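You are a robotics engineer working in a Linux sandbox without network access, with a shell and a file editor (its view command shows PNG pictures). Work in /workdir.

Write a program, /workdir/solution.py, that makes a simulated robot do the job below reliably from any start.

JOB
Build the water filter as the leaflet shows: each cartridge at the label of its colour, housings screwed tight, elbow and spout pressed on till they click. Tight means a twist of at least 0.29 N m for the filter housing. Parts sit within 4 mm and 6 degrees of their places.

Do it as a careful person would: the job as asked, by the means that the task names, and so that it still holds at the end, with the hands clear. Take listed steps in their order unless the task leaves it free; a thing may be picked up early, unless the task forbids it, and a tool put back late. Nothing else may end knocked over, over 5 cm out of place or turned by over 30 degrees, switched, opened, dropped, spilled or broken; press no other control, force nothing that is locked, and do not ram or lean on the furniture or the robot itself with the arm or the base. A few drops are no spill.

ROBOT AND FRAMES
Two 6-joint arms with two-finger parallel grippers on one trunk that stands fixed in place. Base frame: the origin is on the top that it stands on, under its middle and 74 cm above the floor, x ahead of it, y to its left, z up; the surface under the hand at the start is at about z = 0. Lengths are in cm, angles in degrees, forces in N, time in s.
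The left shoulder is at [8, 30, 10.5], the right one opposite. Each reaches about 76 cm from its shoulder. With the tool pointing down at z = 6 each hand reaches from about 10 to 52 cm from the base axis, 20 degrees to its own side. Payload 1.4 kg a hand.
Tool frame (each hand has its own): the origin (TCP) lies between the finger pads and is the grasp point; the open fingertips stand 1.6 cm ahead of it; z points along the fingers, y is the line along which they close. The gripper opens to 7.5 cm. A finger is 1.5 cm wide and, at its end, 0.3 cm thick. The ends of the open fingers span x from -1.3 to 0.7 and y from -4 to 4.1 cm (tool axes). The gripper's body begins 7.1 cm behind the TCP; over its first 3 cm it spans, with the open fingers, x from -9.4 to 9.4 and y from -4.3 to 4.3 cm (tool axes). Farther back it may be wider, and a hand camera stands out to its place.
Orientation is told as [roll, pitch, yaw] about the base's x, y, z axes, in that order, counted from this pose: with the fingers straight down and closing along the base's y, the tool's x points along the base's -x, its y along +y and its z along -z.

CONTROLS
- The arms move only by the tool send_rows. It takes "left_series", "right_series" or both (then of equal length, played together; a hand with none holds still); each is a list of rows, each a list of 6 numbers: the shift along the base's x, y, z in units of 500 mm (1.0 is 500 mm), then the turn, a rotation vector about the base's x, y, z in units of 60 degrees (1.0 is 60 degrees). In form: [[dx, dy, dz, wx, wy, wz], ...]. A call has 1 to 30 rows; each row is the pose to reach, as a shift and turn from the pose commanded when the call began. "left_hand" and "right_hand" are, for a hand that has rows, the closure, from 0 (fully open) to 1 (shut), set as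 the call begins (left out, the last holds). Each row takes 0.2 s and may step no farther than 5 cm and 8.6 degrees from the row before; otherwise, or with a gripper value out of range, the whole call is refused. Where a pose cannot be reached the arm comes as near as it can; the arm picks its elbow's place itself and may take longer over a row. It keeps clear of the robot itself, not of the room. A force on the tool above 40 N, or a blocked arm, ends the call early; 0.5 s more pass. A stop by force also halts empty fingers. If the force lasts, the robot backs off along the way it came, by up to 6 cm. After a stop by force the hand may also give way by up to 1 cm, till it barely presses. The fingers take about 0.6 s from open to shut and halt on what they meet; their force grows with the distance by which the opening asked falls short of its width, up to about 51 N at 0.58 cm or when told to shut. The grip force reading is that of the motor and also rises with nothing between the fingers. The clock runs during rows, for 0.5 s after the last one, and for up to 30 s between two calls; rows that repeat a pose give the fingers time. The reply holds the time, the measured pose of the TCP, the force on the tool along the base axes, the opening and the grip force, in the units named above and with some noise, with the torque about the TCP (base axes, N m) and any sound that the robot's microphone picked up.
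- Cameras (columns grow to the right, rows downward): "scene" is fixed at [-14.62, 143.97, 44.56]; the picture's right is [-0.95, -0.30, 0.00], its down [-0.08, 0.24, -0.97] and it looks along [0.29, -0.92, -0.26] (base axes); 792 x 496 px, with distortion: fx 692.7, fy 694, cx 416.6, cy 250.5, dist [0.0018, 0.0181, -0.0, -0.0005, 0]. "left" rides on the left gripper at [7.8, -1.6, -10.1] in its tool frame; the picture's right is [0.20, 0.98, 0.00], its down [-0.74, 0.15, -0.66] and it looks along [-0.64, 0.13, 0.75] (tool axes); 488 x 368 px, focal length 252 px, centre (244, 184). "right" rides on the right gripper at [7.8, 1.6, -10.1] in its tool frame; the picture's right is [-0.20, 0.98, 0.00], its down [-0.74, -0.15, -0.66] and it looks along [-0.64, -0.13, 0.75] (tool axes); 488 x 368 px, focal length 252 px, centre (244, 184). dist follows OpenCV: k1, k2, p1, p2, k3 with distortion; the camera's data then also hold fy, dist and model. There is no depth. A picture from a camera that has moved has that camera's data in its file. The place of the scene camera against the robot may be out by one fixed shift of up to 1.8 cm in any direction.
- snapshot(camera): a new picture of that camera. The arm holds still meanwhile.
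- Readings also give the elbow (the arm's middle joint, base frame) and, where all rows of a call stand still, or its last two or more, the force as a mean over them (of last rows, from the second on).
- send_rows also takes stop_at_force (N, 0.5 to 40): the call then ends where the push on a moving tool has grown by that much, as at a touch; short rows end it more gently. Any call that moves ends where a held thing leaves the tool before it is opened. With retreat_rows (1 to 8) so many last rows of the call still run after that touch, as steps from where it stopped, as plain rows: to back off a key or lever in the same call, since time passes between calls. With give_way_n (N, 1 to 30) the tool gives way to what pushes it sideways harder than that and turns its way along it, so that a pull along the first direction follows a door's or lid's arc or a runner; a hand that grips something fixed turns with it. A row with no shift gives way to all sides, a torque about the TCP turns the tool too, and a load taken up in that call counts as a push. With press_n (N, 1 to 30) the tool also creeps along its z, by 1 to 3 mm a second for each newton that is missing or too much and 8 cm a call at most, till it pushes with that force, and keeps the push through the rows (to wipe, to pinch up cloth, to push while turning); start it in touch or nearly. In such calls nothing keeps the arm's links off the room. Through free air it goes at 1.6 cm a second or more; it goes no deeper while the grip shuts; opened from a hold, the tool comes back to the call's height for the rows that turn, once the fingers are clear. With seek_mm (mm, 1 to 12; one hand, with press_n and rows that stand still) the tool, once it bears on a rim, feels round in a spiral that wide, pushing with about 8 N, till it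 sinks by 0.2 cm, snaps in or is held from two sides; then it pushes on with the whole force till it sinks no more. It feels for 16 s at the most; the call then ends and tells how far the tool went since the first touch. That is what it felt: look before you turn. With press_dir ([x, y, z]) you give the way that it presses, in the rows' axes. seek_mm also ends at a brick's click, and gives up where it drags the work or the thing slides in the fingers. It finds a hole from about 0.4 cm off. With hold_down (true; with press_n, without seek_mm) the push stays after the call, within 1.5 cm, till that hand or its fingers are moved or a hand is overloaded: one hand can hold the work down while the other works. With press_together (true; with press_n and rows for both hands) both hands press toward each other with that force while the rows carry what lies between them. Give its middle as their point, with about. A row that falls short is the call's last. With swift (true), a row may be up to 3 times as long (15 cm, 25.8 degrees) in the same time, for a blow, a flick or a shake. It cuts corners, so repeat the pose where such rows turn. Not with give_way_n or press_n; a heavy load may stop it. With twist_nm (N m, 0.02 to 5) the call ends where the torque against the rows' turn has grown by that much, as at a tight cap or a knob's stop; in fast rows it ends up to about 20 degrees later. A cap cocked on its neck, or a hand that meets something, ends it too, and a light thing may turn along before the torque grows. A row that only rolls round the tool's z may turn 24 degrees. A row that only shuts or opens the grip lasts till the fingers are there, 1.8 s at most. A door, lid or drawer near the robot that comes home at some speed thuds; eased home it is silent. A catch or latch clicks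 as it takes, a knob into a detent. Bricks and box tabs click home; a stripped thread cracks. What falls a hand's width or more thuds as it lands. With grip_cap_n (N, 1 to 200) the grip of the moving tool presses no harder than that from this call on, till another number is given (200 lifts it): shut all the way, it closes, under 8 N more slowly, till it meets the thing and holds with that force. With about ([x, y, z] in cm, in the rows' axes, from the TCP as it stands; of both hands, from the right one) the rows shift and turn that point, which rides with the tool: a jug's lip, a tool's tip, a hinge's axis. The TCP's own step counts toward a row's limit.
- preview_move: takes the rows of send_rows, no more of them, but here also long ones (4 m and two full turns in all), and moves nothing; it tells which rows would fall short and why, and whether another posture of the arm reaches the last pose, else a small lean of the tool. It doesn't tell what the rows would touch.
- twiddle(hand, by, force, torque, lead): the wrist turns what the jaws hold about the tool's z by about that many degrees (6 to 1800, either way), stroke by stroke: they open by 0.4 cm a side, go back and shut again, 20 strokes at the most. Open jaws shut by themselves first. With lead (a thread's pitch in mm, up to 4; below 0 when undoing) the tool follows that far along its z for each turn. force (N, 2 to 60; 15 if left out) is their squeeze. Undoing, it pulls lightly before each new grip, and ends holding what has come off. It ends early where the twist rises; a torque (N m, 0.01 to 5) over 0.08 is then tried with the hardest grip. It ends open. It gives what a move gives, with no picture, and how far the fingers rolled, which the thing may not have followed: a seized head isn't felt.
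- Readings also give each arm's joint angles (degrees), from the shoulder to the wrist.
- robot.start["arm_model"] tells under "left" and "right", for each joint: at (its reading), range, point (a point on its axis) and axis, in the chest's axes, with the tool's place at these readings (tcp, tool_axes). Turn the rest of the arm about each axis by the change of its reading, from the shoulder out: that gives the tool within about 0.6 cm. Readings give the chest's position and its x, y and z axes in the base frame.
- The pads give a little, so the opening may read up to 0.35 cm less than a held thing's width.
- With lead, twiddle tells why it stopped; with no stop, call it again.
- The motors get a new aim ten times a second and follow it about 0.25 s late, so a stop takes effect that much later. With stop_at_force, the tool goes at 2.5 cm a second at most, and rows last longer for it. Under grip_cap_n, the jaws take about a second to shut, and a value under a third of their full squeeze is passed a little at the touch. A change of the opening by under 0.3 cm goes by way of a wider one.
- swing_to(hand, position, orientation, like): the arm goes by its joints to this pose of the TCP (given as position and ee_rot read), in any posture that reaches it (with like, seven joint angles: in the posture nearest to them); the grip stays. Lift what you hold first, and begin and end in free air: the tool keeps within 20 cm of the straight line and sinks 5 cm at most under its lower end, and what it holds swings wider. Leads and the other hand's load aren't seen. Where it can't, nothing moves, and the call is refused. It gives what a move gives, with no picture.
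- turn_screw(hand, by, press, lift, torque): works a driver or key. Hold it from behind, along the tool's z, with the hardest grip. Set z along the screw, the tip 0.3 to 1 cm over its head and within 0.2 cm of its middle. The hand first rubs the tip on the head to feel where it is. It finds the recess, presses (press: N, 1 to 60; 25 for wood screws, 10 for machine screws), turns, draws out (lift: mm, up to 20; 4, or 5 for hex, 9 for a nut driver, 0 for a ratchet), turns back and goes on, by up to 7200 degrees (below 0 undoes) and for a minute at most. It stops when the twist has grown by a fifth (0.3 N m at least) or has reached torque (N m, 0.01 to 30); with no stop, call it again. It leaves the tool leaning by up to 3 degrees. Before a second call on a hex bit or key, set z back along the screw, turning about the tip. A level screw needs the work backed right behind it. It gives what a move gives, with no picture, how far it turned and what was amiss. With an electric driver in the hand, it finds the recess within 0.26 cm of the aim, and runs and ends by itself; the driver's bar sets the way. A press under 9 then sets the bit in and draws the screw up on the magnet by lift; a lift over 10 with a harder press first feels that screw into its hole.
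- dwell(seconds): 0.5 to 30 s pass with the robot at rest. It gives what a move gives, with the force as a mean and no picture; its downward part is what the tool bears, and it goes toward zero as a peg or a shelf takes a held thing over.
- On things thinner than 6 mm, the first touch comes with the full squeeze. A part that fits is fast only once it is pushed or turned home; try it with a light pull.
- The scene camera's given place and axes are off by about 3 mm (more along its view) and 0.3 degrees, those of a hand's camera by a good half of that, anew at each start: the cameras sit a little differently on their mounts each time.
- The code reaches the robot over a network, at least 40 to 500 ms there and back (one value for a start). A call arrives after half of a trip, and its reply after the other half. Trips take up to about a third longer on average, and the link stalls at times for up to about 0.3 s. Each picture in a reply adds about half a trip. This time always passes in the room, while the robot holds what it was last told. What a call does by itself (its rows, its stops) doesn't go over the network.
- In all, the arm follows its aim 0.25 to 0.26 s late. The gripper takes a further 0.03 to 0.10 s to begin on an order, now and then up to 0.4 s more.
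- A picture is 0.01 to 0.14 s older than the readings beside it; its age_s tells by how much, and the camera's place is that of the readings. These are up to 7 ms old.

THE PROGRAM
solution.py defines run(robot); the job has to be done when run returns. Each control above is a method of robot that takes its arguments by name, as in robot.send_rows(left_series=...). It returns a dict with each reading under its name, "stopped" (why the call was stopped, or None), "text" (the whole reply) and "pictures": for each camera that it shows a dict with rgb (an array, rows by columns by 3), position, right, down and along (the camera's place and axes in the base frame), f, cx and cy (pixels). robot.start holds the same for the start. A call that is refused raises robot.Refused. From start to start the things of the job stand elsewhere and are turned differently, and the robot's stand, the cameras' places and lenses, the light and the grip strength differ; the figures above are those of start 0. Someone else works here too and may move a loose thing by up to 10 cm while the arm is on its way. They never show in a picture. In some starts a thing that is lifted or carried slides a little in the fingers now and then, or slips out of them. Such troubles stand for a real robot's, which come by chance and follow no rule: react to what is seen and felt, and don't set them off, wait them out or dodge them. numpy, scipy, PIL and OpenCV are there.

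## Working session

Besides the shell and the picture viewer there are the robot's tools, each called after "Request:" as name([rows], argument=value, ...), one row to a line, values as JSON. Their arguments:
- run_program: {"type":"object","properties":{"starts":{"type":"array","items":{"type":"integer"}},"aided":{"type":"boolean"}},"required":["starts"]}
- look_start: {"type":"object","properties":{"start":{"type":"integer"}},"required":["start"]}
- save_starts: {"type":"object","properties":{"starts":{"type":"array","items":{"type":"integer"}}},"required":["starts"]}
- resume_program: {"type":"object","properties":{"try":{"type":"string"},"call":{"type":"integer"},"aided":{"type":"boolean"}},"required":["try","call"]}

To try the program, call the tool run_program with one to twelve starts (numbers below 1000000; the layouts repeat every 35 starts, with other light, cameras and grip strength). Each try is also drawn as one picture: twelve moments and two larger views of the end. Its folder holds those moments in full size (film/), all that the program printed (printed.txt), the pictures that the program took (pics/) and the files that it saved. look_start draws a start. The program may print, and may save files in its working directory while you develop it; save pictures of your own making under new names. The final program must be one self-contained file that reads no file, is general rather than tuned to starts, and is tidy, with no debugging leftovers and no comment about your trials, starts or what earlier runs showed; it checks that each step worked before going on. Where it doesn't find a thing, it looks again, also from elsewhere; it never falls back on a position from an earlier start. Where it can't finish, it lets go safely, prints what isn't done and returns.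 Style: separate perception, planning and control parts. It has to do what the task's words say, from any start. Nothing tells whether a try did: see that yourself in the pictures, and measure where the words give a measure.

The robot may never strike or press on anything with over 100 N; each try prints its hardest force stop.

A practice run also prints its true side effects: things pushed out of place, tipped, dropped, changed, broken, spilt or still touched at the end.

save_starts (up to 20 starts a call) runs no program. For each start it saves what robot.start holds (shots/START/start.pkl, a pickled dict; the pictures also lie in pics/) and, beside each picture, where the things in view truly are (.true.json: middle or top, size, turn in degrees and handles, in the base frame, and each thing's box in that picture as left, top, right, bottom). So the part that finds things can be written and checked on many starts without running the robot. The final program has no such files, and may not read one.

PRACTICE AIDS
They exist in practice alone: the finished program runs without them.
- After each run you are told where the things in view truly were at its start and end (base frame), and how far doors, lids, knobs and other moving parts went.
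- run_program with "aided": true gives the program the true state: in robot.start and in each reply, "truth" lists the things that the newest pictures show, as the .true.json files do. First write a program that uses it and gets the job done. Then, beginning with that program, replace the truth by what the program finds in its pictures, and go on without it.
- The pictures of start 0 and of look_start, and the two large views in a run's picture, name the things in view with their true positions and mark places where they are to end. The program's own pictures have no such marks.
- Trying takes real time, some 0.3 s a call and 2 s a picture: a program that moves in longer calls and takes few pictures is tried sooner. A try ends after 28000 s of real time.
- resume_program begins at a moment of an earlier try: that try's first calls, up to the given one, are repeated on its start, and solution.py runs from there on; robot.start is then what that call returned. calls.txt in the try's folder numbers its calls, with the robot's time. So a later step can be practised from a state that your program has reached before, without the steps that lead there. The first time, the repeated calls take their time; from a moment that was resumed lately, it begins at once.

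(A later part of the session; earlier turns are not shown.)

```bash
cd /workdir && cat src/h_plan.py
```

```text
from g2_find import *
# ======================================================================================
# Planning
# ======================================================================================

PARKED = np.array([0.0, -45.0, 100.0, 5.0, 0.0, 0.0])
LIFT = 2.5  # a part is raised and lowered straight by so much
HOVERS = (2.0, 1.6, 1.2)  # and brought to so far above where it begins to slide on, as high as the arm can


@dataclass(eq=False)
class Grasp:
    pose: np.ndarray  # of the tool, in the part's frame
    width: float
    cost: float
    exact: bool = True  # fit to mount the part, not only to put it elsewhere
    drop: float = 0.0  # fingertips that reach below the part have to let it go so far above its seat
    standoff: float = 5.0  # the fingers come in along their own direction from so far away
    flat: bool = False  # the pads turn the part till its x lies along their closing line

    @property
    def opening(self):
        return min(self.width + 1.6, FULL_OPENING - 0.1)


def pinch(height, tilt, pad, azimuth=0.0, aside=(0.0, 0.0)):
    """The tool pose that puts a point between the pads (tool x, z) on the part's axis, the tool leaning by 'tilt'."""
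    return shift([*aside, height]) @ turn(Z, azimuth) @ turn(Y, -tilt) @ DOWN @ shift([-pad[0], 0, -pad[1]])


def tip_grasps(width, middle, lowest, tilts, cost=0.0):
    """Grasps of a flat part at height 'middle', in which the fingertips reach down to 'lowest'."""
    grasps = []
    for tilt in tilts:
        beyond = (middle - lowest - 0.3 * np.sin(np.radians(abs(tilt)))) / np.cos(np.radians(tilt))
        pad = (0.35 * np.sign(tilt), 1.6 - beyond)
        grasps.append(Grasp(pinch(middle, tilt, pad), width, cost + abs(tilt) / 15, drop=max(0.0, 0.1 - lowest)))
    return grasps


def barrel_grasps(kind, easy_tilt):
    """Grasps of a tall round part: near its top end and, to stand it up, from the side."""
    top, width = kind.height - 1.55, 2 * kind.radius
    grasps = [Grasp(pinch(top, tilt, (-0.3, 0.2)), width, tilt / easy_tilt + 3 * (tilt > 45))
              for tilt in (0, 12, 24, 35, 45, 57)]
    grasps += [Grasp(pinch(top + 0.6, tilt, (0.65, 0.7)), width, 6, exact=False, standoff=3.2)
               for tilt in (-10, -20, -30, -40)]
    return grasps + [Grasp(pinch(height, way * tilt, (0, 0.6)), width, 4, exact=False)
                     for height, way, tilt in grid((top, kind.height * 0.62), (-1, 1), range(45, 121, 15))]


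def cap_grasps():
    """From above and, to turn it over by way of its side, from below."""
    laid = [Grasp(pinch(0.65, tilt, (0, 1.1)), 4.6, 4, exact=False) for tilt in (-140, -132, -42, 50, 132, 140)]
    return tip_grasps(4.6, 0.9, 0.25, range(-18, 46, 9)) + laid


def elbow_grasps():
    """Across its side port and, to turn it or stand it up, along it."""
    across = [Grasp(pinch(2.35, tilt, (0, 0.6), azimuth), 1.9, abs(tilt) / 30 + 3 * (tilt > 20))
              for tilt, azimuth in grid((-30, -20, -10, 0, 15, 30, 40), (0, 180))]
    along = [Grasp(pinch(2.35, tilt, (0, 0.6), azimuth, (-0.68, 0)), 3.3, 3, exact=False)
             for tilt, azimuth in grid((0, 15, 30, 45, 60), (-90, 90))]
    laid = [Grasp(pinch(2.35, tilt, (-0.3 * np.sign(tilt), 1.15), azimuth, (-0.68, 0)), 3.3, 5, exact=False)
            for tilt, azimuth in grid((-46, 53, *LAID_TILTS), (-90, 90))]
    return across + along + laid


def spout_grasps():
    """By its neck or high on its riser and, to turn it or stand it up, lower down."""
    neck = [Grasp(pinch(10.2, tilt, (-0.2, 0.2), azimuth, (0, -0.2)), 0.8, abs(tilt) / 30, standoff=3.5, flat=True)
            for tilt, azimuth in grid(range(-40, 46, 10), (-90, 90))]
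    riser = [Grasp(pinch(7.8, 58, (0, 0.7), azimuth), 0.8, 8, standoff=3.5) for azimuth in range(-150, -29, 20)]
    low = [Grasp(pinch(height, tilt, (0, 0.7), np.sign(tilt) * azimuth), 0.8, 4, exact=False)
           for height, tilt, azimuth in grid((5.0, 7.5), (58, 72, -50), range(-180, 1, 30))]
    laid = [Grasp(pinch(5.0, tilt, (0, 1.1), azimuth), 0.8, 5, exact=False)
            for tilt, azimuth in grid((-56, 60, *LAID_TILTS), (0, 180))]
    return neck + riser + low + laid


LAID_TILTS = (-115, -95, -75, 75, 95, 115)
RING_TILTS = (0, 10, 20, 30, 40)
GRASPS = {SEAL: tip_grasps(5.8, 0.25, -0.4, RING_TILTS) + tip_grasps(5.8, 0.25, 0.02, RING_TILTS, 8),
          WASHER: tip_grasps(2.8, 0.22, -0.4, RING_TILTS) + tip_grasps(2.8, 0.22, 0.02, RING_TILTS, 8),
          CAP: cap_grasps(), HOUSING: barrel_grasps(HOUSING, 25), ELBOW: elbow_grasps(), SPOUT: spout_grasps(),
          **{kind: barrel_grasps(kind, 15) for kind in CARTRIDGES}}


@dataclass
class Holds:
    """For each arm and grasp: the cost of holding a thing at some place, and the best of its like poses there."""
    costs: np.ndarray
    poses: np.ndarray


@dataclass
class Move:
    """An arm, its grasp, and a thing's pose where it is taken and where it is left: in a step's seat, or loose."""
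    thing: Thing
    arm: Arm
    grasp: Grasp
    source: np.ndarray
    target: np.ndarray
    cost: float
    step: Step = None
    returns: int = 0  # how often the hand has set out to put the thing back


def joint_distance(a, b):
    return norm((a - b) * [1, 1, 0.8, 0.5, 0.5, 0.4])


def cheapest(moves):
    return min((move for move in moves if move and np.isfinite(move.cost)), key=lambda move: move.cost, default=None)


def alike(kind, pose):
    """The poses in which a part would look and serve the same. The fingers can also right a tall one that leans."""
    if not kind.round:
        return pose[None]
    poses = pose @ turn(Z, np.arange(0, 360, 15) + heading(pose[2]))
    if kind in CARTRIDGES and lying(pose):
        return np.vstack([poses, poses @ about(Z * kind.height / 2, turn(X, 180))])
    if kind.may_lie and 8 < angle_between(axis_of(pose), Z) < 30:
        righting = turn(X, -np.degrees(np.arctan2(poses[:, 2, 1], poses[:, 2, 2])))
        return np.vstack([poses, poses @ about(Z * (kind.height - 1.5), righting)])
    return poses


def ways(tools, standoff, rise):
    """For each tool pose: itself, and the poses on its way in and on its way up."""
    return np.stack([tools, tools @ shift(-Z * standoff / 2), tools @ shift(-Z * standoff),
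                     shift(Z * rise / 2) @ tools, shift(Z * rise) @ tools], -3)


def next_aim(kind, sight_line, catches):
    """Where beside its seat to aim a part next, given each earlier aim and the place at which the part then caught.

    A picture tells least along its line of sight; the height of the catches tells how far it has erred there,
    except for a ring, which tips in the fingers.
    """
    if not catches:
        return np.zeros(2)
    aims, places = map(np.array, zip(*catches))
    slope, height = norm(sight_line[:2]) / max(sight_line[2], 1.0), np.median(places[:, 2])
    centre = [height * slope / (1 + (0.35 * slope) ** 2) * (abs(height) < 0.8 and kind not in RINGS), 0]
    offsets = grid(np.linspace(-1.2, 1.2, 61), np.linspace(-0.8, 0.8, 41)) * (0.5 if kind in RINGS else 1)
    chances = (1 + norm(offsets / [np.clip(0.15 * slope, 0.13, 0.3), 0.09]) ** 2 / 2) ** -2
    spots = (offsets + centre) @ turn(Z, heading(sight_line))[:2, :2].T
    chances *= np.prod(1 - 0.85 * np.exp(-(norm(spots[:, None] - places[:, :2]) / 0.14) ** 4), 1)
    likeliest = spots[cv2.GaussianBlur(chances.reshape(61, 41), (0, 0), 2).argmax()]
    return likeliest - np.clip(np.sum(places[:, :2] - aims, 0) / (len(aims) + 1), -0.25, 0.25)


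def screens(thing, eyes, points):
    """For each eye and each point: whether an upright thing stands between them."""
    rays, top = eyes[:, None] - points, thing.middle + Z * thing.kind.height / 2 - points
    nearest = np.sum((rays * top)[..., :2], -1) / np.sum(rays[..., :2] ** 2, -1)
    return norm((np.clip(nearest, 0, top[:, 2] / rays[..., 2])[..., None] * rays - top)[..., :2]) < thing.kind.radius


class Planner:
    def __init__(self, world):
        self.world = world
        self.rng = np.random.default_rng(0)
        self.mishaps = {arm: [] for arm in world.arms}  # postures in which something went wrong

    # ---- What is clear and in reach ----

    def obstacles(self, arm, ignore=(), alone=False):
        """All that an arm must keep off; 'alone' counts on the other arm to be parked."""
        solids = self.world.furniture()
        for thing in self.world.things:
            if thing not in ignore and thing.host is not arm:
                solids += thing.solids()
        for other in self.world.arms:
            if other is not arm:
                joints = PARKED if alone else other.joints
                solids += other.solids(joints) + [block([-9.4, -6, -9], [1, 6, 1.6]).moved(other.tool(joints))]
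        return solids

    def hand_balls(self, arm, opening):
        """The gripper and what it holds."""
        load = self.world.load(arm)
        clouds = [solid.moved(load.seat).cloud()[::3] for solid in load.kind.solids] if load else []
        return np.vstack([gripper_balls(opening)] + [np.insert(cloud, 3, 0.2, 1) for cloud in clouds])

    def guard_gaps(self, arm, joints, hand, far=3.0):
        """For each posture and each ball of the arm: its distance from where the robot would refuse to go."""
        gaps = ball_gaps(*arm.balls(joints, hand, 0 * arm.errors), guarded_solids(arm, self.world.arms), far)
        gaps[:, 0] = arm.camera_gap(joints)
        return gaps

    def gaps(self, arm, joints, hand, solids, far=3.0):
        """For each posture and each ball of the arm: its distance from the nearest solid or guarded zone."""
        centres, radii = arm.balls(joints, hand)
        return np.minimum(ball_gaps(centres, radii, solids, far), self.guard_gaps(arm, joints, hand, far)), radii

    def room(self, arm, joints, hand, solids):
        """How far each posture keeps from all solids; minus infinity if it is out of reach."""
        return np.where(arm.slack(joints) > -3, self.gaps(arm, joints, hand, solids)[0].min(1), -np.inf)

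    def posture_costs(self, arm, tools, hand, solids):
        """The cost of each series of tool poses (series x poses); infinite if one is out of reach or not clear."""
        costs = np.full(len(tools), np.inf)
        able = np.flatnonzero(arm.slack(arm.reach(tools[:, 0])) > 0)
        if len(able):
            joints = arm.reach(tools[able])
            fine = (arm.slack(joints).min(1) > -2.5) & (self.gaps(arm, joints[:, 0], hand, solids, 0.1)[0].min(1) > 0)
            able, joints = able[fine], joints[fine]
        if len(able):
            gaps, radii = self.gaps(arm, joints.reshape(-1, 6), hand, solids)
            gaps = gaps.reshape(len(able), -1, len(radii)).min(1)
            tight = np.clip(1 - gaps / (0.3 + 0.5 * radii), 0, 1)[:, radii > 0.5].max(1)
            yaw, _, elbow, _, lean, roll = joints[:, 0].T
            stretch = np.maximum(0, 60 - elbow) / 12 + (roll / 110) ** 2 + (lean / 60) ** 2 + (yaw / 100) ** 6
            strain = np.interp(arm.slack(joints).min(1), [-2.5, 0, 3], [4, 1, 0])
            strain += np.interp(self.guard_gaps(arm, joints[:, 0], hand).min(1), [0, 1.2], [8, 0])
            unlucky = sum(np.exp(-(joint_distance(joints[:, 0], other) / 35) ** 2) for other in self.mishaps[arm])
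            costs[able] = np.where(gaps.min(1) > 0, 3 * tight + stretch + strain + 3 * unlucky, np.inf)
        return costs

    def holds(self, thing, pose, ignore=(), rise=LIFT, leaving=True):
        grasps, poses = GRASPS[thing.kind], alike(thing.kind, pose)
        tools = np.array([ways(shift(Z * grasp.drop * leaving) @ poses @ grasp.pose, grasp.standoff, rise)
                          for grasp in grasps])
        squeezed = 1 if leaving or self.world.over_manifold(thing.middle) else thing.kind.squeezed
        slant = np.abs(tools[:, :, 0, 2, 1])
        costs = np.full((len(self.world.arms), *slant.shape), np.inf)
        for arm, own in zip(self.world.arms, costs):
            solids = self.obstacles(arm, (thing, *ignore), alone=True)
            for width, opening in {(grasp.width, grasp.opening) for grasp in grasps}:
                chosen = np.array([[grasp.width == width] for grasp in grasps]) & (slant < 0.55)
                if chosen.any():
                    hand = np.vstack([gripper_balls(opening), gripper_balls(width * squeezed)])
                    own[chosen] = self.posture_costs(arm, tools[chosen], hand, solids) + 4 * slant[chosen]
        costs += 17 * norm(np.cross(axis_of(poses), axis_of(pose)))
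        return Holds(costs.min(2), poses[costs.argmin(2)])

    # ---- Which thing goes where next, and by which grasp ----

    def link(self, thing, source, target, step=None):
        """The best move between two holds."""
        grasps = GRASPS[thing.kind]
        costs = source.costs + target.costs + [grasp.cost if grasp.exact or not step else np.inf for grasp in grasps]
        a, g = np.unravel_index(costs.argmin(), costs.shape)
        return Move(thing, self.world.arms[a], grasps[g], source.poses[a, g], target.poses[a, g], costs[a, g], step)

    def shun(self, move):
        """From now on prefer other grasps to that of a move that went wrong."""
        pose = move.target if move.thing.host is move.arm else move.source
        self.mishaps[move.arm].append(move.arm.reach(pose @ move.grasp.pose))

    def at_source(self, thing, ignore=()):
        return self.holds(thing, thing.pose, ignore, leaving=False)

    def at_seat(self, thing, step, ignore=()):
        return self.holds(thing, self.world.manifold.pose @ step.seat, ignore, step.entry + HOVERS[-1])

    def next_move(self, steps):
        """A move that brings one of these steps nearer: straight to the seat, by a detour, or by making room."""
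        pairs = [(thing, step) for step in steps for thing in self.world.loose(step.kind)]
        stray = next((thing for thing, _ in pairs if self.world.over_manifold(thing.middle)), None)
        if stray:
            pairs = [pair for pair in pairs if pair[0] is stray]
            steps = sorted(steps, key=lambda step: norm(place_of(self.world.manifold.pose @ step.seat) - stray.middle))
        sources = {thing: self.at_source(thing) for thing in dict(pairs)}
        for step in steps:
            things = [thing for thing in sources if thing.kind is step.kind]
            seat = things and self.at_seat(things[0], step)
            move = cheapest(self.link(thing, sources[thing], seat, step) for thing in things)
            if move:
                return move.cost > 8 and self.detour(move.thing, step) or move
        for plan, (thing, step) in itertools.product((self.detour, self.clearing), pairs):
            move = plan(thing, step)
            if move:
                return move
        return None

    def free_spots(self, thing, radius, count, keep_off=()):
        """Places on even ground, clear of other things and in easy reach, where a thing can be put down."""
        world = self.world
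        points = np.vstack([thing.middle * [1, 1, 0], grid(np.arange(14, 52, 2), np.arange(-64, 65, 2), [0])])
        ground = world.floor(points[:, None] + lathe([(radius + 1, 0), (radius / 2, 0)]))
        points[:, 2] = ground[:, 0]
        solids = [solid for other in world.things if other is not thing for solid in other.solids()]
        room = np.min([solid.distance(points + 2 * Z) for solid in (*solids, *world.fixtures(), *keep_off)], 0) - radius
        ranges = np.sort([norm((points - arm.base)[:, :2]) for arm in world.arms], 0)
        costs = np.maximum(9 - room, 0) + np.abs(ranges[0] - 30) / 4 + ranges[1] / 15 + norm(points - thing.middle) / 20
        costs[(room < 2.5) | (np.ptp(ground, axis=1) > 0)] = np.inf
        spots = []
        while len(spots) < count and np.isfinite(costs.min()):
            spots.append(points[costs.argmin()])
            costs[norm(points - spots[-1]) < 9] = np.inf
        return spots

    def stops(self, thing, keep_off=()):
        """Batches of poses in which a thing could be put down on its way: standing and, if it has fallen, lying."""
        kind = thing.kind
        for spot in self.free_spots(thing, kind.radius, 8, keep_off):
            yield shift(spot) @ turn(Z, [0] if kind.round else np.arange(0, 360, 30))
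        if lying(thing.pose) or kind is CAP and thing.pose[2, 2] < 0:
            ground = thing.middle * [1, 1, 0] + Z * self.world.floor(thing.middle)
            laid = kind.on_its_side if kind.round else shift(-ground) @ thing.pose
            for spot in self.free_spots(thing, max(kind.height / 2, kind.radius), 4, keep_off):
                yield shift(spot) @ turn(Z, np.arange(0, 180 if kind in CARTRIDGES else 360, 30)) @ laid

    def detour(self, thing, step, ignore=()):
        """The first move of the best way to a seat on which the thing may be put down and taken anew."""
        nodes = [self.at_source(thing, ignore), self.at_seat(thing, step, ignore)]
        if any(np.isinf(node.costs).all() for node in nodes):
            return None
        for count, poses in enumerate(self.stops(thing)):
            nodes += [self.holds(thing, pose) for pose in poses]
            links = [[self.link(thing, a, b, step if b is nodes[1] else None) for b in nodes] for a in nodes]
            costs = np.array([[link.cost + 3 for link in row] for row in links])
            following = dijkstra(costs.T, indices=1, return_predecessors=True)[1][0]
            if following > 0 and count > 1:
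                return links[0][following]
        return None

    def clearing(self, thing, step):
        """A move that takes another loose thing out of the way of this one."""
        others = sorted((other for other in self.world.loose() if other is not thing),
                        key=lambda other: norm(other.middle - thing.middle) - other.kind.height)
        for ignore in [[other] for other in others[:3]] + [others]:
            wish = self.detour(thing, step, ignore)
            if not wish:
                continue
            tools = ways(np.array([wish.source, wish.target]) @ wish.grasp.pose, wish.grasp.standoff, LIFT)
            joints, hand = wish.arm.reach(tools.reshape(-1, 4, 4)), gripper_balls(wish.grasp.opening)
            needed = [post(4, 0, 20).moved(shift(point * [1, 1, 0]))
                      for point in carry(tools[:, 0], [[0, 0, 0], [8, 0, -14], [-5, 0, -18]]).reshape(-1, 3)]
            for other in ignore:
                if self.room(wish.arm, joints, hand, other.solids()).min() < 0:
                    source = self.at_source(other)
                    move = cheapest(self.link(other, source, self.holds(other, pose))
                                    for poses in self.stops(other, needed) for pose in poses)
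                    if move:
                        return move
        return None

    def strokes(self, housing):
        """An arm and a grasp for long clockwise strokes round a housing; their first, last and entry angle."""
        angles = np.arange(720, 0, -10.0)
        best = (np.inf,)
        for arm, grasp in itertools.product(self.world.arms, GRASPS[HOUSING]):
            if not grasp.exact:
                continue
            solids = self.obstacles(arm, [housing], alone=True)
            tools = housing.pose @ turn(Z, angles[:36]) @ grasp.pose
            heights = shift([0 * Z, 0.5 * Z, -Z]) @ tools[:, None]
            costs = self.posture_costs(arm, heights, gripper_balls(grasp.width + 1.2), solids)
            doors = self.posture_costs(arm, tools[:, None] @ shift([-2 * Z, -4 * Z]), gripper_balls(7), solids)
            for length in range(3, 18):
                spans = np.lib.stride_tricks.sliding_window_view(np.tile([costs, doors], 2), length + 1, 1)
                means = spans[0].mean(1) + spans[1].min(1)
                first = means.argmin()
                cost = means[first] + grasp.cost + 50 / length
                if cost < best[0]:
                    best = (cost, arm, grasp, *angles[[first, first + length, first + spans[1, first].argmin()]])
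        if np.isinf(best[0]):
            raise Setback("no hand can turn the housing")
        return best[1:]

    # ---- Ways through free air ----

    def lead_in(self, arm, tool, grasp):
        """The posture farthest back along the fingers from which the hand can come straight in."""
        joints = arm.reach(tool @ shift(-Z * np.linspace(grasp.standoff, 12, 8)[:, None]))
        joints = arm.within(joints[:max(1, leading(arm.slack(joints) > -3))])
        rooms = self.room(arm, joints, gripper_balls(grasp.opening), self.obstacles(arm))
        return joints[max(0, leading(rooms >= min(rooms[0] - 0.1, 1.5)) - 1)]

    def route(self, arm, goal, opening):
        """Postures that lead the arm to a goal: up, across and down. A load is carried no higher than it has to be."""
        solids, hand = self.obstacles(arm), self.hand_balls(arm, opening)

        def room(joints):
            return self.room(arm, joints, hand, solids)

        def raised(joints, height):
            tool = arm.tool(joints)
            rise = min(height - carry(tool, hand[:, :3])[:, 2].min(), norm(place_of(arm.pose - arm.tool(goal))[:2]))
            if rise < 1:
                return joints[None]
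            way = arm.reach(shift(np.linspace(0, rise, 9)[:, None] * Z) @ tool)
            way[1:, 3] = arm.within(way[1:], -1)[:, 3]
            rooms = room(way)
            return way[:max(1, leading(rooms >= min(rooms[0] - 0.1, 1.5)))]

        tries = [(9.5, 2.5, 0), (13, 2.5, 0)] if self.world.load(arm) else []
        for height, margin, count in tries + [(17, 2.5, 60), (17, 1.5, 120), (17, 0.6, 250)]:
            up, down = raised(arm.joints, height), raised(goal, height)[::-1]
            across = self.connect(arm, up[-1], down[0], room, margin, count)
            if across is not None:
                return np.vstack([up, across, down])
        raise Setback("no clear way for the arm")

    def connect(self, arm, start, goal, room, margin, count):
        """The shortest chain of random postures from start to goal that keeps a margin, or None."""
        ends = np.array([start, goal])
        end_rooms, end_places = room(ends), place_of(arm.tool(ends))

        def free(joints):
            away = norm(place_of(arm.tool(joints))[:, None] - end_places)
            return room(joints) >= np.minimum(margin, (end_rooms - 0.3 + 0.06 * margin * away).min(1))

        if free(polyline(ends, 3.0)).all():
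            return ends
        if not count:
            return None
        nodes = start + self.rng.uniform(-0.2, 1.2, (count, 1)).clip(0, 1) * (goal - start)
        nodes += self.rng.uniform(0.15, 1, (count, 1)) * self.rng.normal([0, -25, 5, 0, 0, 0], 20, (count, 6))
        nodes = arm.within(nodes.clip(Arm.LOW, Arm.HIGH))
        nodes = np.vstack([ends, nodes[free(nodes)]])
        lengths = joint_distance(nodes[:, None], nodes) + 3
        checked = set()
        while len(checked) < 2 * count:
            previous = dijkstra(lengths, indices=1, return_predecessors=True)[1]
            if previous[0] < 0:
                break
            chain = [0]
            while chain[-1] != 1:
                chain.append(previous[chain[-1]])
            for edge in set(itertools.pairwise(chain)) - checked:
                checked.add(edge)
                if not free(polyline(nodes[list(edge)], 3.0)).all():
                    lengths[edge] = lengths[edge[::-1]] = np.inf
                    break
            else:
                return nodes[chain]
        return None

    # ---- Where to look from ----

    @staticmethod
    def visibility(view, joints, points, hidden=None):
        """How well the camera of a hand's view would show each point from each posture, from 0 to 1."""
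        cameras = view.arm.tool(joints) @ view.arm.mount
        as_now = carry(view.pose @ inverse(cameras), points)
        return view.shows(view.project(as_now), hidden) * np.clip((62 - norm(as_now - view.eye)) / 30, 0, 1)

    def vantage(self, view, tool, wanted):
        """The posture nearest to a tool pose from which a share of the manifold shows past the load and the parts."""
        arm, manifold = view.arm, self.world.manifold
        changes = grid(range(-15, 16, 3), range(-15, 16, 3), (-8, -4, 0, 3, 6), (0, 15, 30))
        joints = arm.reach(shift(changes[:, :3]) @ tool @ turn(Y, changes[:, 3]))
        able = (arm.slack(joints) > 0) | ~changes.any(1)
        changes, joints = changes[able], arm.within(joints[able], 1.2)
        points = carry(manifold.pose, grid(np.linspace(-16, 16, 17), (-5, -2, 2, 5), [0]))
        shown = self.visibility(view, joints, points, self.world.hidden_by_load(view))
        for thing in self.world.things:
            if thing.host is manifold:
                shown[screens(thing, place_of(arm.tool(joints) @ arm.mount), points)] = 0
        costs = norm(changes * [1, 1, 1, 0.4]) + 250 * wanted * np.maximum(0, wanted - shown.mean(1))
        hand, solids = self.hand_balls(arm, arm.opening), self.obstacles(arm)
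        return next(joints[i] for i in np.argsort(costs)
                    if not changes[i].any() or self.room(arm, joints[[i]], hand, solids)[0] > 2)

    def lookouts(self, views, count, focus=None, earlier=()):
        """For the arm of each view, postures that add most to earlier views of the table, or of a focus on it."""
        points = carry(self.world.board.pose, grid(np.arange(-36, 34, 4), np.arange(-52, 59, 4), [2.5]))
        points = points[np.min([solid.distance(points) for solid in self.world.fixtures()], 0) > 1]
        if focus is None:
            wanted = 1 / (1 + self.world.board.solids()[0].distance(points) / 10)
        else:
            wanted = np.exp(-(norm((points - focus)[:, :2]) / 14) ** 2)
        for view in earlier:
            wanted *= 1 - 0.6 * self.visibility(view, view.joints, points)
        postures = np.array([[yaw, shoulder, elbow, 84, lean, roll]
                             for yaw, lean, roll in grid(range(-84, 85, 14), (-20, 0, 20), range(-110, 111, 55))
                             for shoulder, elbow in ((-42, 120), (-25, 100), (-5, 85), (15, 62), (27, 50))])
        postures[:, 0] += self.rng.uniform(-5, 5)
        choices, chosen = {}, {view.arm: [] for view in views}
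        for view in views:
            solids = self.obstacles(view.arm, alone=True)
            clear = view.arm.within(postures)
            clear = clear[self.room(view.arm, clear, gripper_balls(0), solids) > 2.5]
            choices[view.arm] = clear, self.visibility(view, clear, points) * self.rng.uniform(0.9, 1, (len(clear), 1))
        for _, (arm, (clear, quality)) in itertools.product(range(count), choices.items()):
            novelty = np.min([joint_distance(clear, other) / 50 for other in chosen[arm]] + [np.ones(len(clear))], 0)
            best = np.argmax(quality @ wanted * novelty)
            chosen[arm].append(clear[best])
            wanted *= 1 - 0.6 * quality[best]
        return {arm: min(itertools.permutations(stops),
                         key=lambda order: joint_distance(np.array(order), [arm.joints, *order[:-1]]).sum())
                for arm, stops in chosen.items()}
```

```bash
cd /workdir && cat src/i_control.py && cat ds.py sub.py summ && cat hook.py | head -120
```

```text
from h_plan import *
# ======================================================================================
# Control
# ======================================================================================


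class Driver:
    """Sends the arms along postures and keeps their readings."""

    SCATTER = np.array([0.05, 0.05, 0.05, 0.2, 0.2, 0.2])  # how far from its aim the tool comes to rest by chance

    def __init__(self, robot, arms):
        self.robot = robot
        self.arms = arms
        self.reply = None
        self.sounds = []
        self.read(robot.start)
        for arm in arms:
            arm.home = arm.joints
        self.command = {arm: arm.read_pose(arm.joints) for arm in arms}
        self.lag = {arm: np.zeros(6) for arm in arms}
        self.droop = {arm: np.zeros(6) for arm in arms}

    def listen(self, reply):
        self.sounds += [line for line in reply["text"].splitlines() if line.startswith("heard")]

    def heard(self, *words):
        return any(word in sound for word in words for sound in self.sounds)

    def read(self, reply):
        self.reply = reply
        self.listen(reply)
        for arm in self.arms:
            pose = shift(reply[f"{arm.side}_position"])
            pose[:3, :3] = Rotation.from_euler("xyz", reply[f"{arm.side}_ee_rot"], degrees=True).as_matrix()
            arm.joints = arm.read_joints(pose @ DOWN)
            arm.opening = reply[f"{arm.side}_width"]

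    def picture(self, camera):
        reply = self.robot.snapshot(camera=camera)
        self.listen(reply)
        return reply["pictures"][camera]

    def torque(self, arm):
        return np.array(self.reply[f"{arm.side}_ft_torque"])

    def bears(self, arm):
        """Whether the tool rests on something."""
        return self.reply[f"{arm.side}_ft_force"][2] > 5.5

    def load_slipped(self):
        return "left the tool" in self.reply["text"]

    def fell_short(self):
        return "out of reach" in self.reply["text"]

    def send(self, arm, poses, opening=None, **options):
        """One call that commands these poses. Tells why it stopped, or None."""
        start = self.command[arm]
        if np.any(norm(step_of(inverse(start) @ poses[0]).reshape(2, 3)) > [4.8, 8.3]):
            poses = np.vstack([blend(start, poses[0], np.array([1, 2]) / 3), poses])
        rows = np.hstack([place_of(poses - start) / 50, turn_of(poses @ inverse(start)) / 60])
        options[f"{arm.side}_series"] = rows.round(6).tolist()
        if opening is not None:
            options[f"{arm.side}_hand"] = float(np.clip(1 - opening / FULL_OPENING, 0, 1))
        try:
            self.read(self.robot.send_rows(**options))
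        except self.robot.Refused as refusal:
            raise Setback(f"a move was refused: {refusal}") from refusal
        self.command[arm] = poses[-1]
        if self.reply["stopped"] or self.fell_short():
            self.command[arm] = arm.read_pose(arm.joints)
        return self.reply["stopped"]

    def send_joints(self, arm, joints, opening=None, **options):
        return self.send(arm, arm.read_pose(np.clip(joints, Arm.LOW - 1.7, Arm.HIGH + 1.7)), opening, **options)

    def stay(self, arm, opening=None, rows=3, **options):
        """Keep the arm where it is. Most of the lead that overcame its friction is taken back, or it would creep."""
        joints = arm.read_joints(self.command[arm]) - 0.6 * self.lag[arm]
        self.lag[arm] *= 0.4
        return self.send_joints(arm, [joints] * rows, opening, **options)

    def grip(self, arm, force):
        """Shut the fingers with a force, and wait till they have come to rest."""
        self.stay(arm, 0.0, grip_cap_n=force)
        for _ in range(8):
            before = arm.opening
            self.send(arm, np.array([self.command[arm]] * 2), 0.0)
            if before - arm.opening < 0.15:
                break

    @staticmethod
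    def lag_after(lag, joints, change):
        """By how much friction makes each joint trail its command: the more, the more weight the joint bears."""
        shoulder, _, wrist = np.abs(Arm.moments(joints))
        full = np.sign(change) * [0.18, min(0.12 + 0.068 * shoulder, 0.68), 0.42, 0.25 + 0.12 * wrist, 0.28, 0.25]
        return full + (lag - full) * np.exp(-np.abs(change) / 0.15)

    def follow(self, arm, way, opening=None, pace=1.0, **options):
        """Go through postures, easing in and out, each joint commanded ahead by its lag and droop."""
        way = polyline(np.vstack([arm.joints, way]), 1.0)
        tools = arm.read_pose(way)
        effort = [norm(place_of(tools[1:] - tools[:-1])) / 4.0, np.abs(np.diff(way, axis=0)).max(1) / 8.0,
                  norm(turn_of(tools[1:] @ inverse(tools[:-1]))) / 7.0]
        effort = np.append(0, np.cumsum(np.max(effort, 0))) / pace
        count = int(effort[-1] + min(3.0, 2 + effort[-1]))
        speeds = np.minimum(3, np.minimum(np.arange(count) + 1, count - np.arange(count)))
        rows = np.column_stack([np.interp(np.cumsum(speeds) / speeds.sum() * effort[-1], effort, j) for j in way.T])
        for chunk in np.array_split(rows, (count + 27) // 28):
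            commands = []
            for row, change in zip(chunk, np.diff(chunk, axis=0, prepend=[arm.joints])):
                self.lag[arm] = self.lag_after(self.lag[arm], row, change)
                commands.append(row + self.lag[arm] + self.droop[arm])
            if self.send_joints(arm, commands, opening, **options):
                break
        return self.reply["stopped"]

    def travel(self, arm, way, opening=None, pace=1.0):
        """Follow postures through free air, and learn the arm's droop from where it comes to rest."""
        if self.follow(arm, way, opening, pace):
            raise Setback(f"the {arm.side} arm was {self.reply['stopped']}")
        if norm(place_of(arm.tool(way[-1]) - arm.pose)) > 2.5:
            raise Setback(f"the {arm.side} arm has met something")
        if self.bears(arm) or self.fell_short():
            return
        moved = arm.read_pose(arm.joints + np.eye(6))
        slopes = step_of(inverse(arm.read_pose(arm.joints)) @ moved) / self.SCATTER
        miss = np.linalg.solve(slopes @ slopes.T + 4 * np.eye(6), slopes @ slopes.T @ (way[-1] - arm.joints))
        self.droop[arm] = np.clip(self.droop[arm] + miss * np.clip(np.abs(miss).max() / 2, 0.25, 0.8), -2.5, 2.5)

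    @staticmethod
    def line(arm, goal):
        """The postures on the straight way to a tool pose."""
        way = arm.reach(blend(arm.pose, goal, np.linspace(0.1, 1, 10)))
        if arm.slack(way).min() < -6:
            raise Setback("a pose is out of reach")
        return arm.within(way, 1.2)

    def glide(self, arm, goal, opening=None, pace=0.5):
        self.travel(arm, self.line(arm, goal), opening, pace)

    def press(self, arm, goal, limit=15):
        """Go slowly toward a tool pose that may lie beyond a touch: the soft arm then presses."""
        return self.follow(arm, self.line(arm, goal), pace=0.3, stop_at_force=limit)

    def relax(self, arm, opening=None):
        """Take the strain out of an arm that presses or twists."""
        self.follow(arm, self.line(arm, shift(Z * 0.03) @ arm.pose), opening)

    def settle(self, arm, goal, tolerance, point=(0, 0, 0), tries=4):
        """Go to a tool pose till a point of the tool is within a tolerance (height counts half). Gives the miss."""
        def miss():
            return norm((carry(arm.pose, [point]) - carry(goal, [point]))[0] * [1, 1, 0.5])

        for _ in range(tries):
            if miss() > tolerance:
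                self.glide(arm, goal, pace=0.35)
        return miss()

    def wind(self, arm, way, **options):
        """Go on from the present command by the changes of posture along a way, a row for each."""
        commands = arm.read_joints(self.command[arm]) + way - arm.joints
        return any(self.send_joints(arm, chunk, **options) for chunk in np.array_split(commands, len(way) // 29 + 1))
exec(open('st.py').read().split("\nif __name__")[0])
def dataset(kind,by=None):
    D=[]
    for f in sorted(glob.glob('/tmp/ds/*.pkl')):
        for d in pickle.load(open(f,'rb')):
            if d['kind']!=kind or by and d['by'] not in by: continue
            v=View({**d['pic'],'rgb':cv2.imdecode(d['pic']['rgb'],1)}); v.pose=d['cam']; sh=v.blocked.shape
            v.blocked=np.unpackbits(d['blocked']).reshape(sh); d['mask']=np.unpackbits(d['mask']).reshape(sh); d['v']=v; del d['pic']; D.append(d)
    return D
def neck_of(R=2.8,zc=9.45,end=8.6,out=0):
    a=np.radians(np.linspace(0,180,19))
    return np.insert(np.vstack([[0,4.2],np.column_stack([R*(np.cos(a)-1),zc+R*np.sin(a)]),[-2*R-out,end]]),0,0,1)
def sub(f,*pairs):
    s=open(f).read()
    for a,b in zip(pairs[::2],pairs[1::2]):
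        assert a in s,(f,a); s=s.replace(a,b)
    open(f,'w').write(s)
def cut(f,a,b,new):
    s=open(f).read(); i=s.index(a); j=s.index(b,i+1) if b else len(s)
    open(f,'w').write(s[:i]+new+s[j:])
#!/bin/bash
for d in runs/$1_start*; do echo "== $d $(grep -c snap $d/log.txt) pics; $(tail -1 $d/log.txt) $(grep 'mem' $d/log.txt | tail -1) | misses: $(grep 'SLIDE.*False' $d/log.txt | awk '{print $2}' | sort | uniq -c | tr -s ' \n' ' ')"; grep -n "PRINT\|WALL\|Error" $d/log.txt | cut -c1-150 | sed 's/PRINT //; s/Trying again: //' | awk -F: '{k=$0; sub(/^[0-9]+:/,"",k); if(k==p){printf ",%s",$1} else {printf "%s   %s @%s",(p?"\n":""),k,$1}; p=k} END{print ""}'; done
import pickle, time, traceback, os, resource
T0 = time.time(); WALL = 75; MOST_SETBACKS = 9
np.set_printoptions(precision=2, suppress=True, linewidth=200)
LOG = open('log.txt', 'w')
def log(*a):
    print(*a, file=LOG, flush=True)

class Tap:
    def __init__(self, robot, n=0):
        self._r = robot; self.start = robot.start; self.Refused = robot.Refused; self.n = n
        self.truth = robot.start.get('truth', []); self.alltruth = list(self.truth)
        self.f = open('replies.pkl', 'wb'); pickle.dump(('start', {}, robot.start), self.f)
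    def __getattr__(self, name):
        def call(**k):
            self.n += 1
            if time.time() - T0 > 60 * WALL: log('WALL LIMIT'); raise KeyboardInterrupt
            try: r = getattr(self._r, name)(**k)
            except self.Refused as e:
                log(f'#{self.n} REFUSED', name, e); pickle.dump((name, k, str(e)), self.f); raise
            rr = dict(r)
            if r.get('pictures'):
                rr['pictures'] = {c: {**p, 'rgb': cv2.imencode('.png', p['rgb'], [cv2.IMWRITE_PNG_COMPRESSION, 1])[1]} for c, p in r['pictures'].items()}
                self.truth = r.get('truth', []); self.alltruth += self.truth
            pickle.dump((name, k, rr), self.f); self.f.flush()
            if name != 'snapshot':
                s = k.get('hand') or ('left' if 'left_series' in k else 'right')
                extra = [l for l in r['text'].split('\n') if not l.startswith(('time', 'left_', 'right_', 'chest', 'left joints', 'right joints'))]
                log(f"#{self.n} t{r['time']:.0f} {name[:4]} {s[0]} n{len(k.get(s+'_series',[]))}", {a: b for a, b in k.items() if 'series' not in a} or '',
                    r[s+'_position'], 'F', r[s+'_ft_force'], 'T', r[s+'_ft_torque'], 'w', r[s+'_width'], r[s+'_gripper_force'], ' | '.join(extra))
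            else: log(f'#{self.n} snap', k['camera'])
            return r
        return call

def true_of(truth, kind, near):
    T = [t for t in truth if KINDS.get(t['name']) is kind]
    return min(T, key=lambda t: norm(np.array(t['centre']) - near)) if T else None

OVER = []
def overlay(view, fit, tag, crop=90):
    im = cv2.resize(view.rgb.clip(0, 255).astype(np.uint8), None, fx=2, fy=2, interpolation=cv2.INTER_CUBIC) if not hasattr(view, 'im') else view.im
    if fit.traces:
        v, t = fit.traces[0]; ok = (np.abs(t.gaps(v, fit.pose)) < 1) & (t.strengths > .3)
        for u, o in zip(view.project(carry(fit.pose, t.points)), ok):
            cv2.circle(im, (int(round(u[0] * 2 + .5)), int(round(u[1] * 2 + .5))), 1, (0, 255, 0) if o else (255, 0, 255), -1)
    view.im = im
    os.makedirs('ov', exist_ok=True)
    cv2.imwrite(f'ov/{TAP.n:04d}.jpg', im[::-1, ::-1, ::-1])

_refit = refit
def refit(world, views, thing, pose, *a, **k):
    fit = _refit(world, views, thing, pose, *a, **k)
    if TAP is None: return fit
    mid = place_of(fit.pose @ shift([-.59 * (thing.kind is ELBOW), -2.05 * (thing.kind is SPOUT), .2 if thing.kind is MANIFOLD else thing.kind.height / 2]))
    t = true_of(TAP.truth, thing.kind, mid)
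    log(f'   fit {thing.kind.name} sup {fit.support:.2f} n {fit.count:.0f} moved', place_of(fit.pose - pose), f'turn {norm(turn_of(fit.pose @ inverse(pose))):.1f} tilt {angle_between(axis_of(fit.pose), Z):.1f} at', mid,
        *(['err', mid - t['centre'], 'ttilt', t['tilt'], 'tyaw', t['yaw'], t.get('foot_top_z')] if t else []))
    if len(views) == 1: overlay(views[0], fit, thing.kind.name)
    return fit

_sits = sits_in
def sits_in(world, pose, step):
    r = _sits(world, pose, step)
    log('   SITS', step.kind.name, r, step_of(inverse(world.manifold.pose @ step.seat) @ pose))
    return r
_settle = Driver.settle
def settle_(self, arm, goal, tol, *a, **k):
    r = _settle(self, arm, goal, tol, *a, **k)
    if r > tol + .1: log(f'   SETTLE miss {r:.2f} tol {tol:.2f}')
    return r
Driver.settle = settle_
_print = print
def print(*a, **k):
    if 'file' not in k: _print('PRINT', *a, file=LOG, flush=True)
    else: _print(*a, **k)

KIND_LIST = [BOARD, EASEL, MANIFOLD, SEAL, WASHER, CAP, HOUSING, ELBOW, SPOUT, *CARTRIDGES]
class Pk(pickle.Pickler):
    def persistent_id(self, o):
        if isinstance(o, Kind): return ('k', o.name)
        if isinstance(o, Tap): return ('c', 'TAP')
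        if isinstance(o, type) and globals().get(o.__name__) is o and o.__name__ not in ('Rotation', 'Counter'): return ('c', o.__name__)
class Un(pickle.Unpickler):
    def persistent_load(self, p):
        return globals()[p[1]] if p[0] == 'c' else next(k for k in KIND_LIST if k.name == p[1])

class Dev(Builder):
    def advance(self, steps):
        log(f'=== ADVANCE {steps[0].kind.name} {len(steps)} call {TAP.n} cpu {time.process_time():.0f}')
        for v in self.parked_views: v.rgb = np.zeros(v.rgb.shape[:2] + (0,))
        Pk(open(f'state_{TAP.n}.pkl', 'wb')).dump(self)
        log(f'   mem {resource.getrusage(0).ru_maxrss // 1024} MB wall {(time.time() - T0) / 60:.0f}')
        if STOP and STOP(self, steps): raise KeyboardInterrupt
        Builder.advance(self, steps)
    def pick(self, m):
        log(f'MOVE {m.thing.kind.name} {m.arm.side} tilt {np.degrees(np.arctan2(-m.grasp.pose[2,0],-m.grasp.pose[2,2])):.0f} cost {m.cost:.1f}', m.thing.middle, '->', place_of(m.target), m.step and m.step.place)
        return Builder.pick(self, m)
    def slide_on(self, m, tool_at, aside):
        rel = lambda: step_of(inverse(self.world.manifold.pose @ m.step.seat) @ m.thing.pose)[:3]
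        log('  rel before', rel(), aside); r = Builder.slide_on(self, m, tool_at, aside); log('  SLIDE', m.thing.kind.name, r is None, rel() if r is None else r)
        return r
    def begin(self):
        if not self.world.board: Builder.begin(self)

def true_stock(W, views):
    if not W.easel: W.easel = Thing(EASEL, W.board, shift([19, 0, 0]))
    for t in TAP.alltruth[::-1]:
        k = KINDS.get(t['name'])
        if k in W.missing():
            p = true_pose(t, place_of(W.board.pose))
            if all(norm(place_of(p - o.pose)) > 1.5 for o in W.things if o.kind is k):
                W.things.append(Thing(k, W.landmark(k, p))); log('  true', t)
                if k is MANIFOLD: W.manifold = W.things[-1]
    chart(W, views, [W.manifold] + W.loose()); W.uncharted = []; W.lost_at = None
    log('missing', [k.name for k in W.missing()])

STOP = None; STATE = None
def run(robot):
    global TAP
    TAP = Tap(robot, int(STATE.split('_')[-1][:-4]) if STATE else 0)
    B = Un(open(STATE, 'rb')).load() if STATE else Dev(TAP)
```

```bash
cd /workdir && ls runs | sed 's/_.*//' | uniq -c | tr '\n' ' '; echo; grep -H "SETTLE miss" runs/02[0-4]_*/log.txt runs/019_*/log.txt | awk '$4>0.45{print $1,$4,$6}' | sed 's/runs.//; s/.log.txt://' | awk '{a[$1]=a[$1]" "$2"/"$3} END{for(k in a)print k,a[k]}' | cut -c1-260; echo; grep -H "SLIDE" runs/02[0-4]_*/log.txt runs/019_*/log.txt | grep -v "seal\|washer" | grep False | sed 's/runs.//; s/.log.txt://; s/SLIDE//; s/False//' | tr -s ' ' | tr '\n' ';' | cut -c1-4000; echo; grep -h "SLIDE \(elbow\|spout\) True" runs/02[0-4]_*/log.txt runs/019_*/log.txt | tr -d '[]' | awk '{print $2,$NF}' | sort -k1,1 -k2,2n | awk '{a[$1]=a[$1]" "$2} END{for(k in a)print k,a[k]}'; ls /tmp/ds | wc -l; ls -la /tmp/sv.pkl
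```

```text
      1 003       4 004       3 005       3 006       4 007       1 008       3 009       3 010      12 011       4 012       1 013       4 014      12 015      12 016       2 017      12 018      12 019      12 020      12 021       8 022       2 023      12 024 
019_start11  0.51/0.13
024_start110  1.23/0.15 2.63/0.15 0.85/0.13 0.79/0.13
024_start115  0.71/0.13 0.97/0.13 1.09/0.13 1.23/0.13 1.02/0.15
021_start82  0.81/0.13 0.68/0.13 0.53/0.13
021_start73  0.46/0.12
024_start109  0.47/0.13 0.77/0.13 0.90/0.13 0.52/0.13 0.56/0.13 0.69/0.13 0.71/0.13 0.71/0.13 0.66/0.13 0.73/0.13 0.68/0.13 0.69/0.13 0.67/0.13 0.66/0.13 1.07/0.15 0.91/0.15 0.77/0.13 0.90/0.13

020_start37 cap [ 0.07 -0.05 0.5 ];020_start37 cap [ 0.33 -0.29 0.64];020_start37 cap [ 0.19 -0.15 0.69];020_start37 cap [ 0.05 -0.03 0.65];020_start37 spout [-0.03 0.1 1.16];020_start53 elbow [-0.02 0.01 1.6 ];020_start53 elbow [0.31 0.11 1.63];020_start55 spout [-0.11 0.13 1.52];020_start58 spout [-0.13 -0.12 1.44];020_start61 elbow [0.06 0.03 1.59];020_start64 spout [-0.07 0.14 1.15];020_start66 elbow [0.05 0.13 1.57];020_start66 elbow [-0.06 0.11 1.57];020_start66 elbow [ 0.18 -0.14 1.57];020_start66 elbow [-0.15 -0.04 1.56];020_start66 elbow [0.28 0.02 1.59];020_start66 elbow [-0.04 -0.06 1.57];020_start66 spout [ 0.07 -0.04 1.54];020_start67 cap [-0.15 0.08 0.67];020_start67 cap [-0.31 0.14 0.67];021_start78 cap [-0.03 -0.01 0.53];021_start78 cap [-0.24 0.34 0.43];021_start78 cap [-0.36 0.46 0.5 ];021_start78 cap [-0.24 0.21 0.63];021_start78 cap [-0.13 0.17 0.53];021_start78 cap [-0.43 0.53 0.53];021_start78 cap [-0.46 0.59 0.64];021_start78 cap [-0.42 0.3 0.66];021_start78 cap [0.04 0.03 0.71];021_start78 cap [ 0.1 -0.12 0.51];021_start78 spout [-0.03 -0.08 1.64];021_start82 cap [-0. 0.11 0.36];021_start82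 cap [-0.09 0.08 0.7 ];021_start84 housing [-0.04 -0.07 4.43];021_start87 cap [-0.08 0.09 0.88];021_start87 cap [-0.05 0.11 0.85];021_start87 cap [-0.01 0.05 0.89];021_start87 cap [ 0.03 -0.04 0.93];021_start87 cap [ 0.13 -0.1 0.91];021_start87 cap [-0.17 -0.08 0.9 ];021_start87 cap [-0.31 0.22 0.9 ];021_start87 cap [0.17 0.13 0.93];021_start87 cap [-0.06 -0.22 0.93];021_start87 cap [-0.07 0.3 0.98];021_start87 cap [ 0.01 -0.03 0.99];021_start87 cap [ 0.12 -0.13 1. ];021_start87 cap [0.04 0.4 1.01];021_start87 cap [-0.05 0.4 0.96];021_start87 cap [0.01 0.42 0.94];021_start87 cap [-0.02 0.29 0.96];021_start87 cap [0.13 0.37 0.93];021_start87 cap [0.18 0.3 0.93];021_start87 cap [-0.14 -0.26 0.94];021_start87 cap [0.27 0.08 0.96];021_start87 cap [-0.21 -0.1 0.96];021_start87 cap [-0.39 -0.22 0.95];021_start87 cap [0.22 0.2 0.99];021_start87 cap [-0.03 -0.38 0.96];021_start87 cap [-0.33 -0.07 0.95];021_start87 cap [0.35 0.2 0.95];021_start87 cap [0.27 0.08 0.98];021_start87 cap [ 0.12 -0.38 0.97];021_start87 cap [ 0.35 -0.1 0.99];021_start87 cap [-0.19 -0.01 0.97];021_start87 cap [0.35 0.27 0.97];021_start87 cap [-0.33 -0.46 0.97];021_start87 cap [-0.01 0.02 0.98];021_start87 cap [0.49 0.01 0.98];021_start87 cap [0.38 0.46 0.94];021_start87 cap [-0.43 -0.03 0.95];021_start87 cap [ 0.15 -0.18 1. ];021_start87 cap [0.17 0.06 1.04];021_start87 cap [ 0.3 -0.11 1. ];021_start87 cap [ 0.03 -0. 0.98];021_start87 cap [ 0.39 -0.18 1.01];021_start87 cap [ 0.47 -0.34 0.96];021_start87 cap [-0.26 0.17 0.96];021_start87 cap [ 0.67 -0.2 1.04];021_start87 cap [-0.21 0.1 0.98];021_start87 cap [ 0.64 -0.3 0.91];021_start87 cap [-0.09 0.11 0.92];021_start87 cap [-0.1 -0.1 0.88];021_start87 cap [ 0.19 -0.01 0.96];021_start87 cap [ 0.18 -0.23 0.89];021_start87 cap [ 0.46 -0.04 0.91];021_start87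 cap [ 0.75 -0.46 0.88];021_start87 cap [-0.56 0.19 0.83];021_start87 cap [ 0.24 -0.35 0.93];021_start87 cap [-0.06 -0.05 0.79];021_start87 cap [ 0.83 -0.3 0.83];021_start87 cap [-0.41 0.07 0.86];021_start87 cap [-0.38 0.37 0.98];021_start87 cap [-0.06 0.29 0.98];021_start87 cap [-0.41 0.01 0.95];021_start87 cap [-0.77 0.49 0.94];021_start87 cap [0. 0.34 0.93];021_start87 cap [ 0.01 -0.07 0.73];021_start87 cap [ 0.51 -0.1 0.72];021_start87 cap [-0.59 0.36 0.74];021_start87 cap [-0.28 -0.1 0.69];021_start87 cap [-0.04 0.2 0.76];021_start87 cap [0.28 0.16 0.77];021_start87 cap [-0.42 0.24 0.77];021_start87 cap [-0.06 -0.31 0.76];021_start87 cap [ 0.41 -0.42 0.76];021_start87 cap [ 0.79 -0.42 0.75];021_start87 cap [-0.08 0.21 0.92];021_start87 cap [-0.01 -0.11 0.82];021_start87 cap [ 0.04 -0.35 0.7 ];021_start87 cap [-0. 0.05 0.79];021_start87 cap [0.03 0.34 0.81];021_start87 cap [-0.11 -0.2 0.87];021_start87 cap [0.05 0.21 0.85];021_start87 cap [-0.09 -0.44 0.83];021_start87 cap [0.05 0.01 0.82];021_start87 cap [0.07 0.55 0.83];021_start87 cap [ 0.17 -0.

spout  -0.45 -0.43 -0.39 -0.37 -0.31 -0.24 -0.22 -0.2 -0.19 -0.19 -0.19 -0.18 -0.18 -0.17 -0.16 -0.14 -0.13 -0.13 -0.12 -0.12 -0.12 -0.11 -0.11 -0.1 -0.1 -0.09 -0.09 -0.05 -0.04 -0.03 0.02 0.02 0.02 0.02 0.04 0.05 0.07 0.1 0.11 0.12 0.14 0.14 0.14 0.15 0.16 0.37 0.56 0.76
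elbow  -0.44 -0.36 -0.26 -0.16 -0.09 -0.04 -0.01 0. 0.01 0.01 0.04 0.05 0.06 0.08 0.08 0.09 0.1 0.11 0.13 0.13 0.17 0.17 0.17 0.18 0.19 0.2 0.2 0.21 0.21 0.23 0.27 0.27 0.29 0.3 0.3 0.31 0.31 0.33 0.33 0.34 0.34 0.38 0.38 0.39
56
-rw-r--r-- 1 agent agent 444070393 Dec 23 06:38 /tmp/sv.pkl
```

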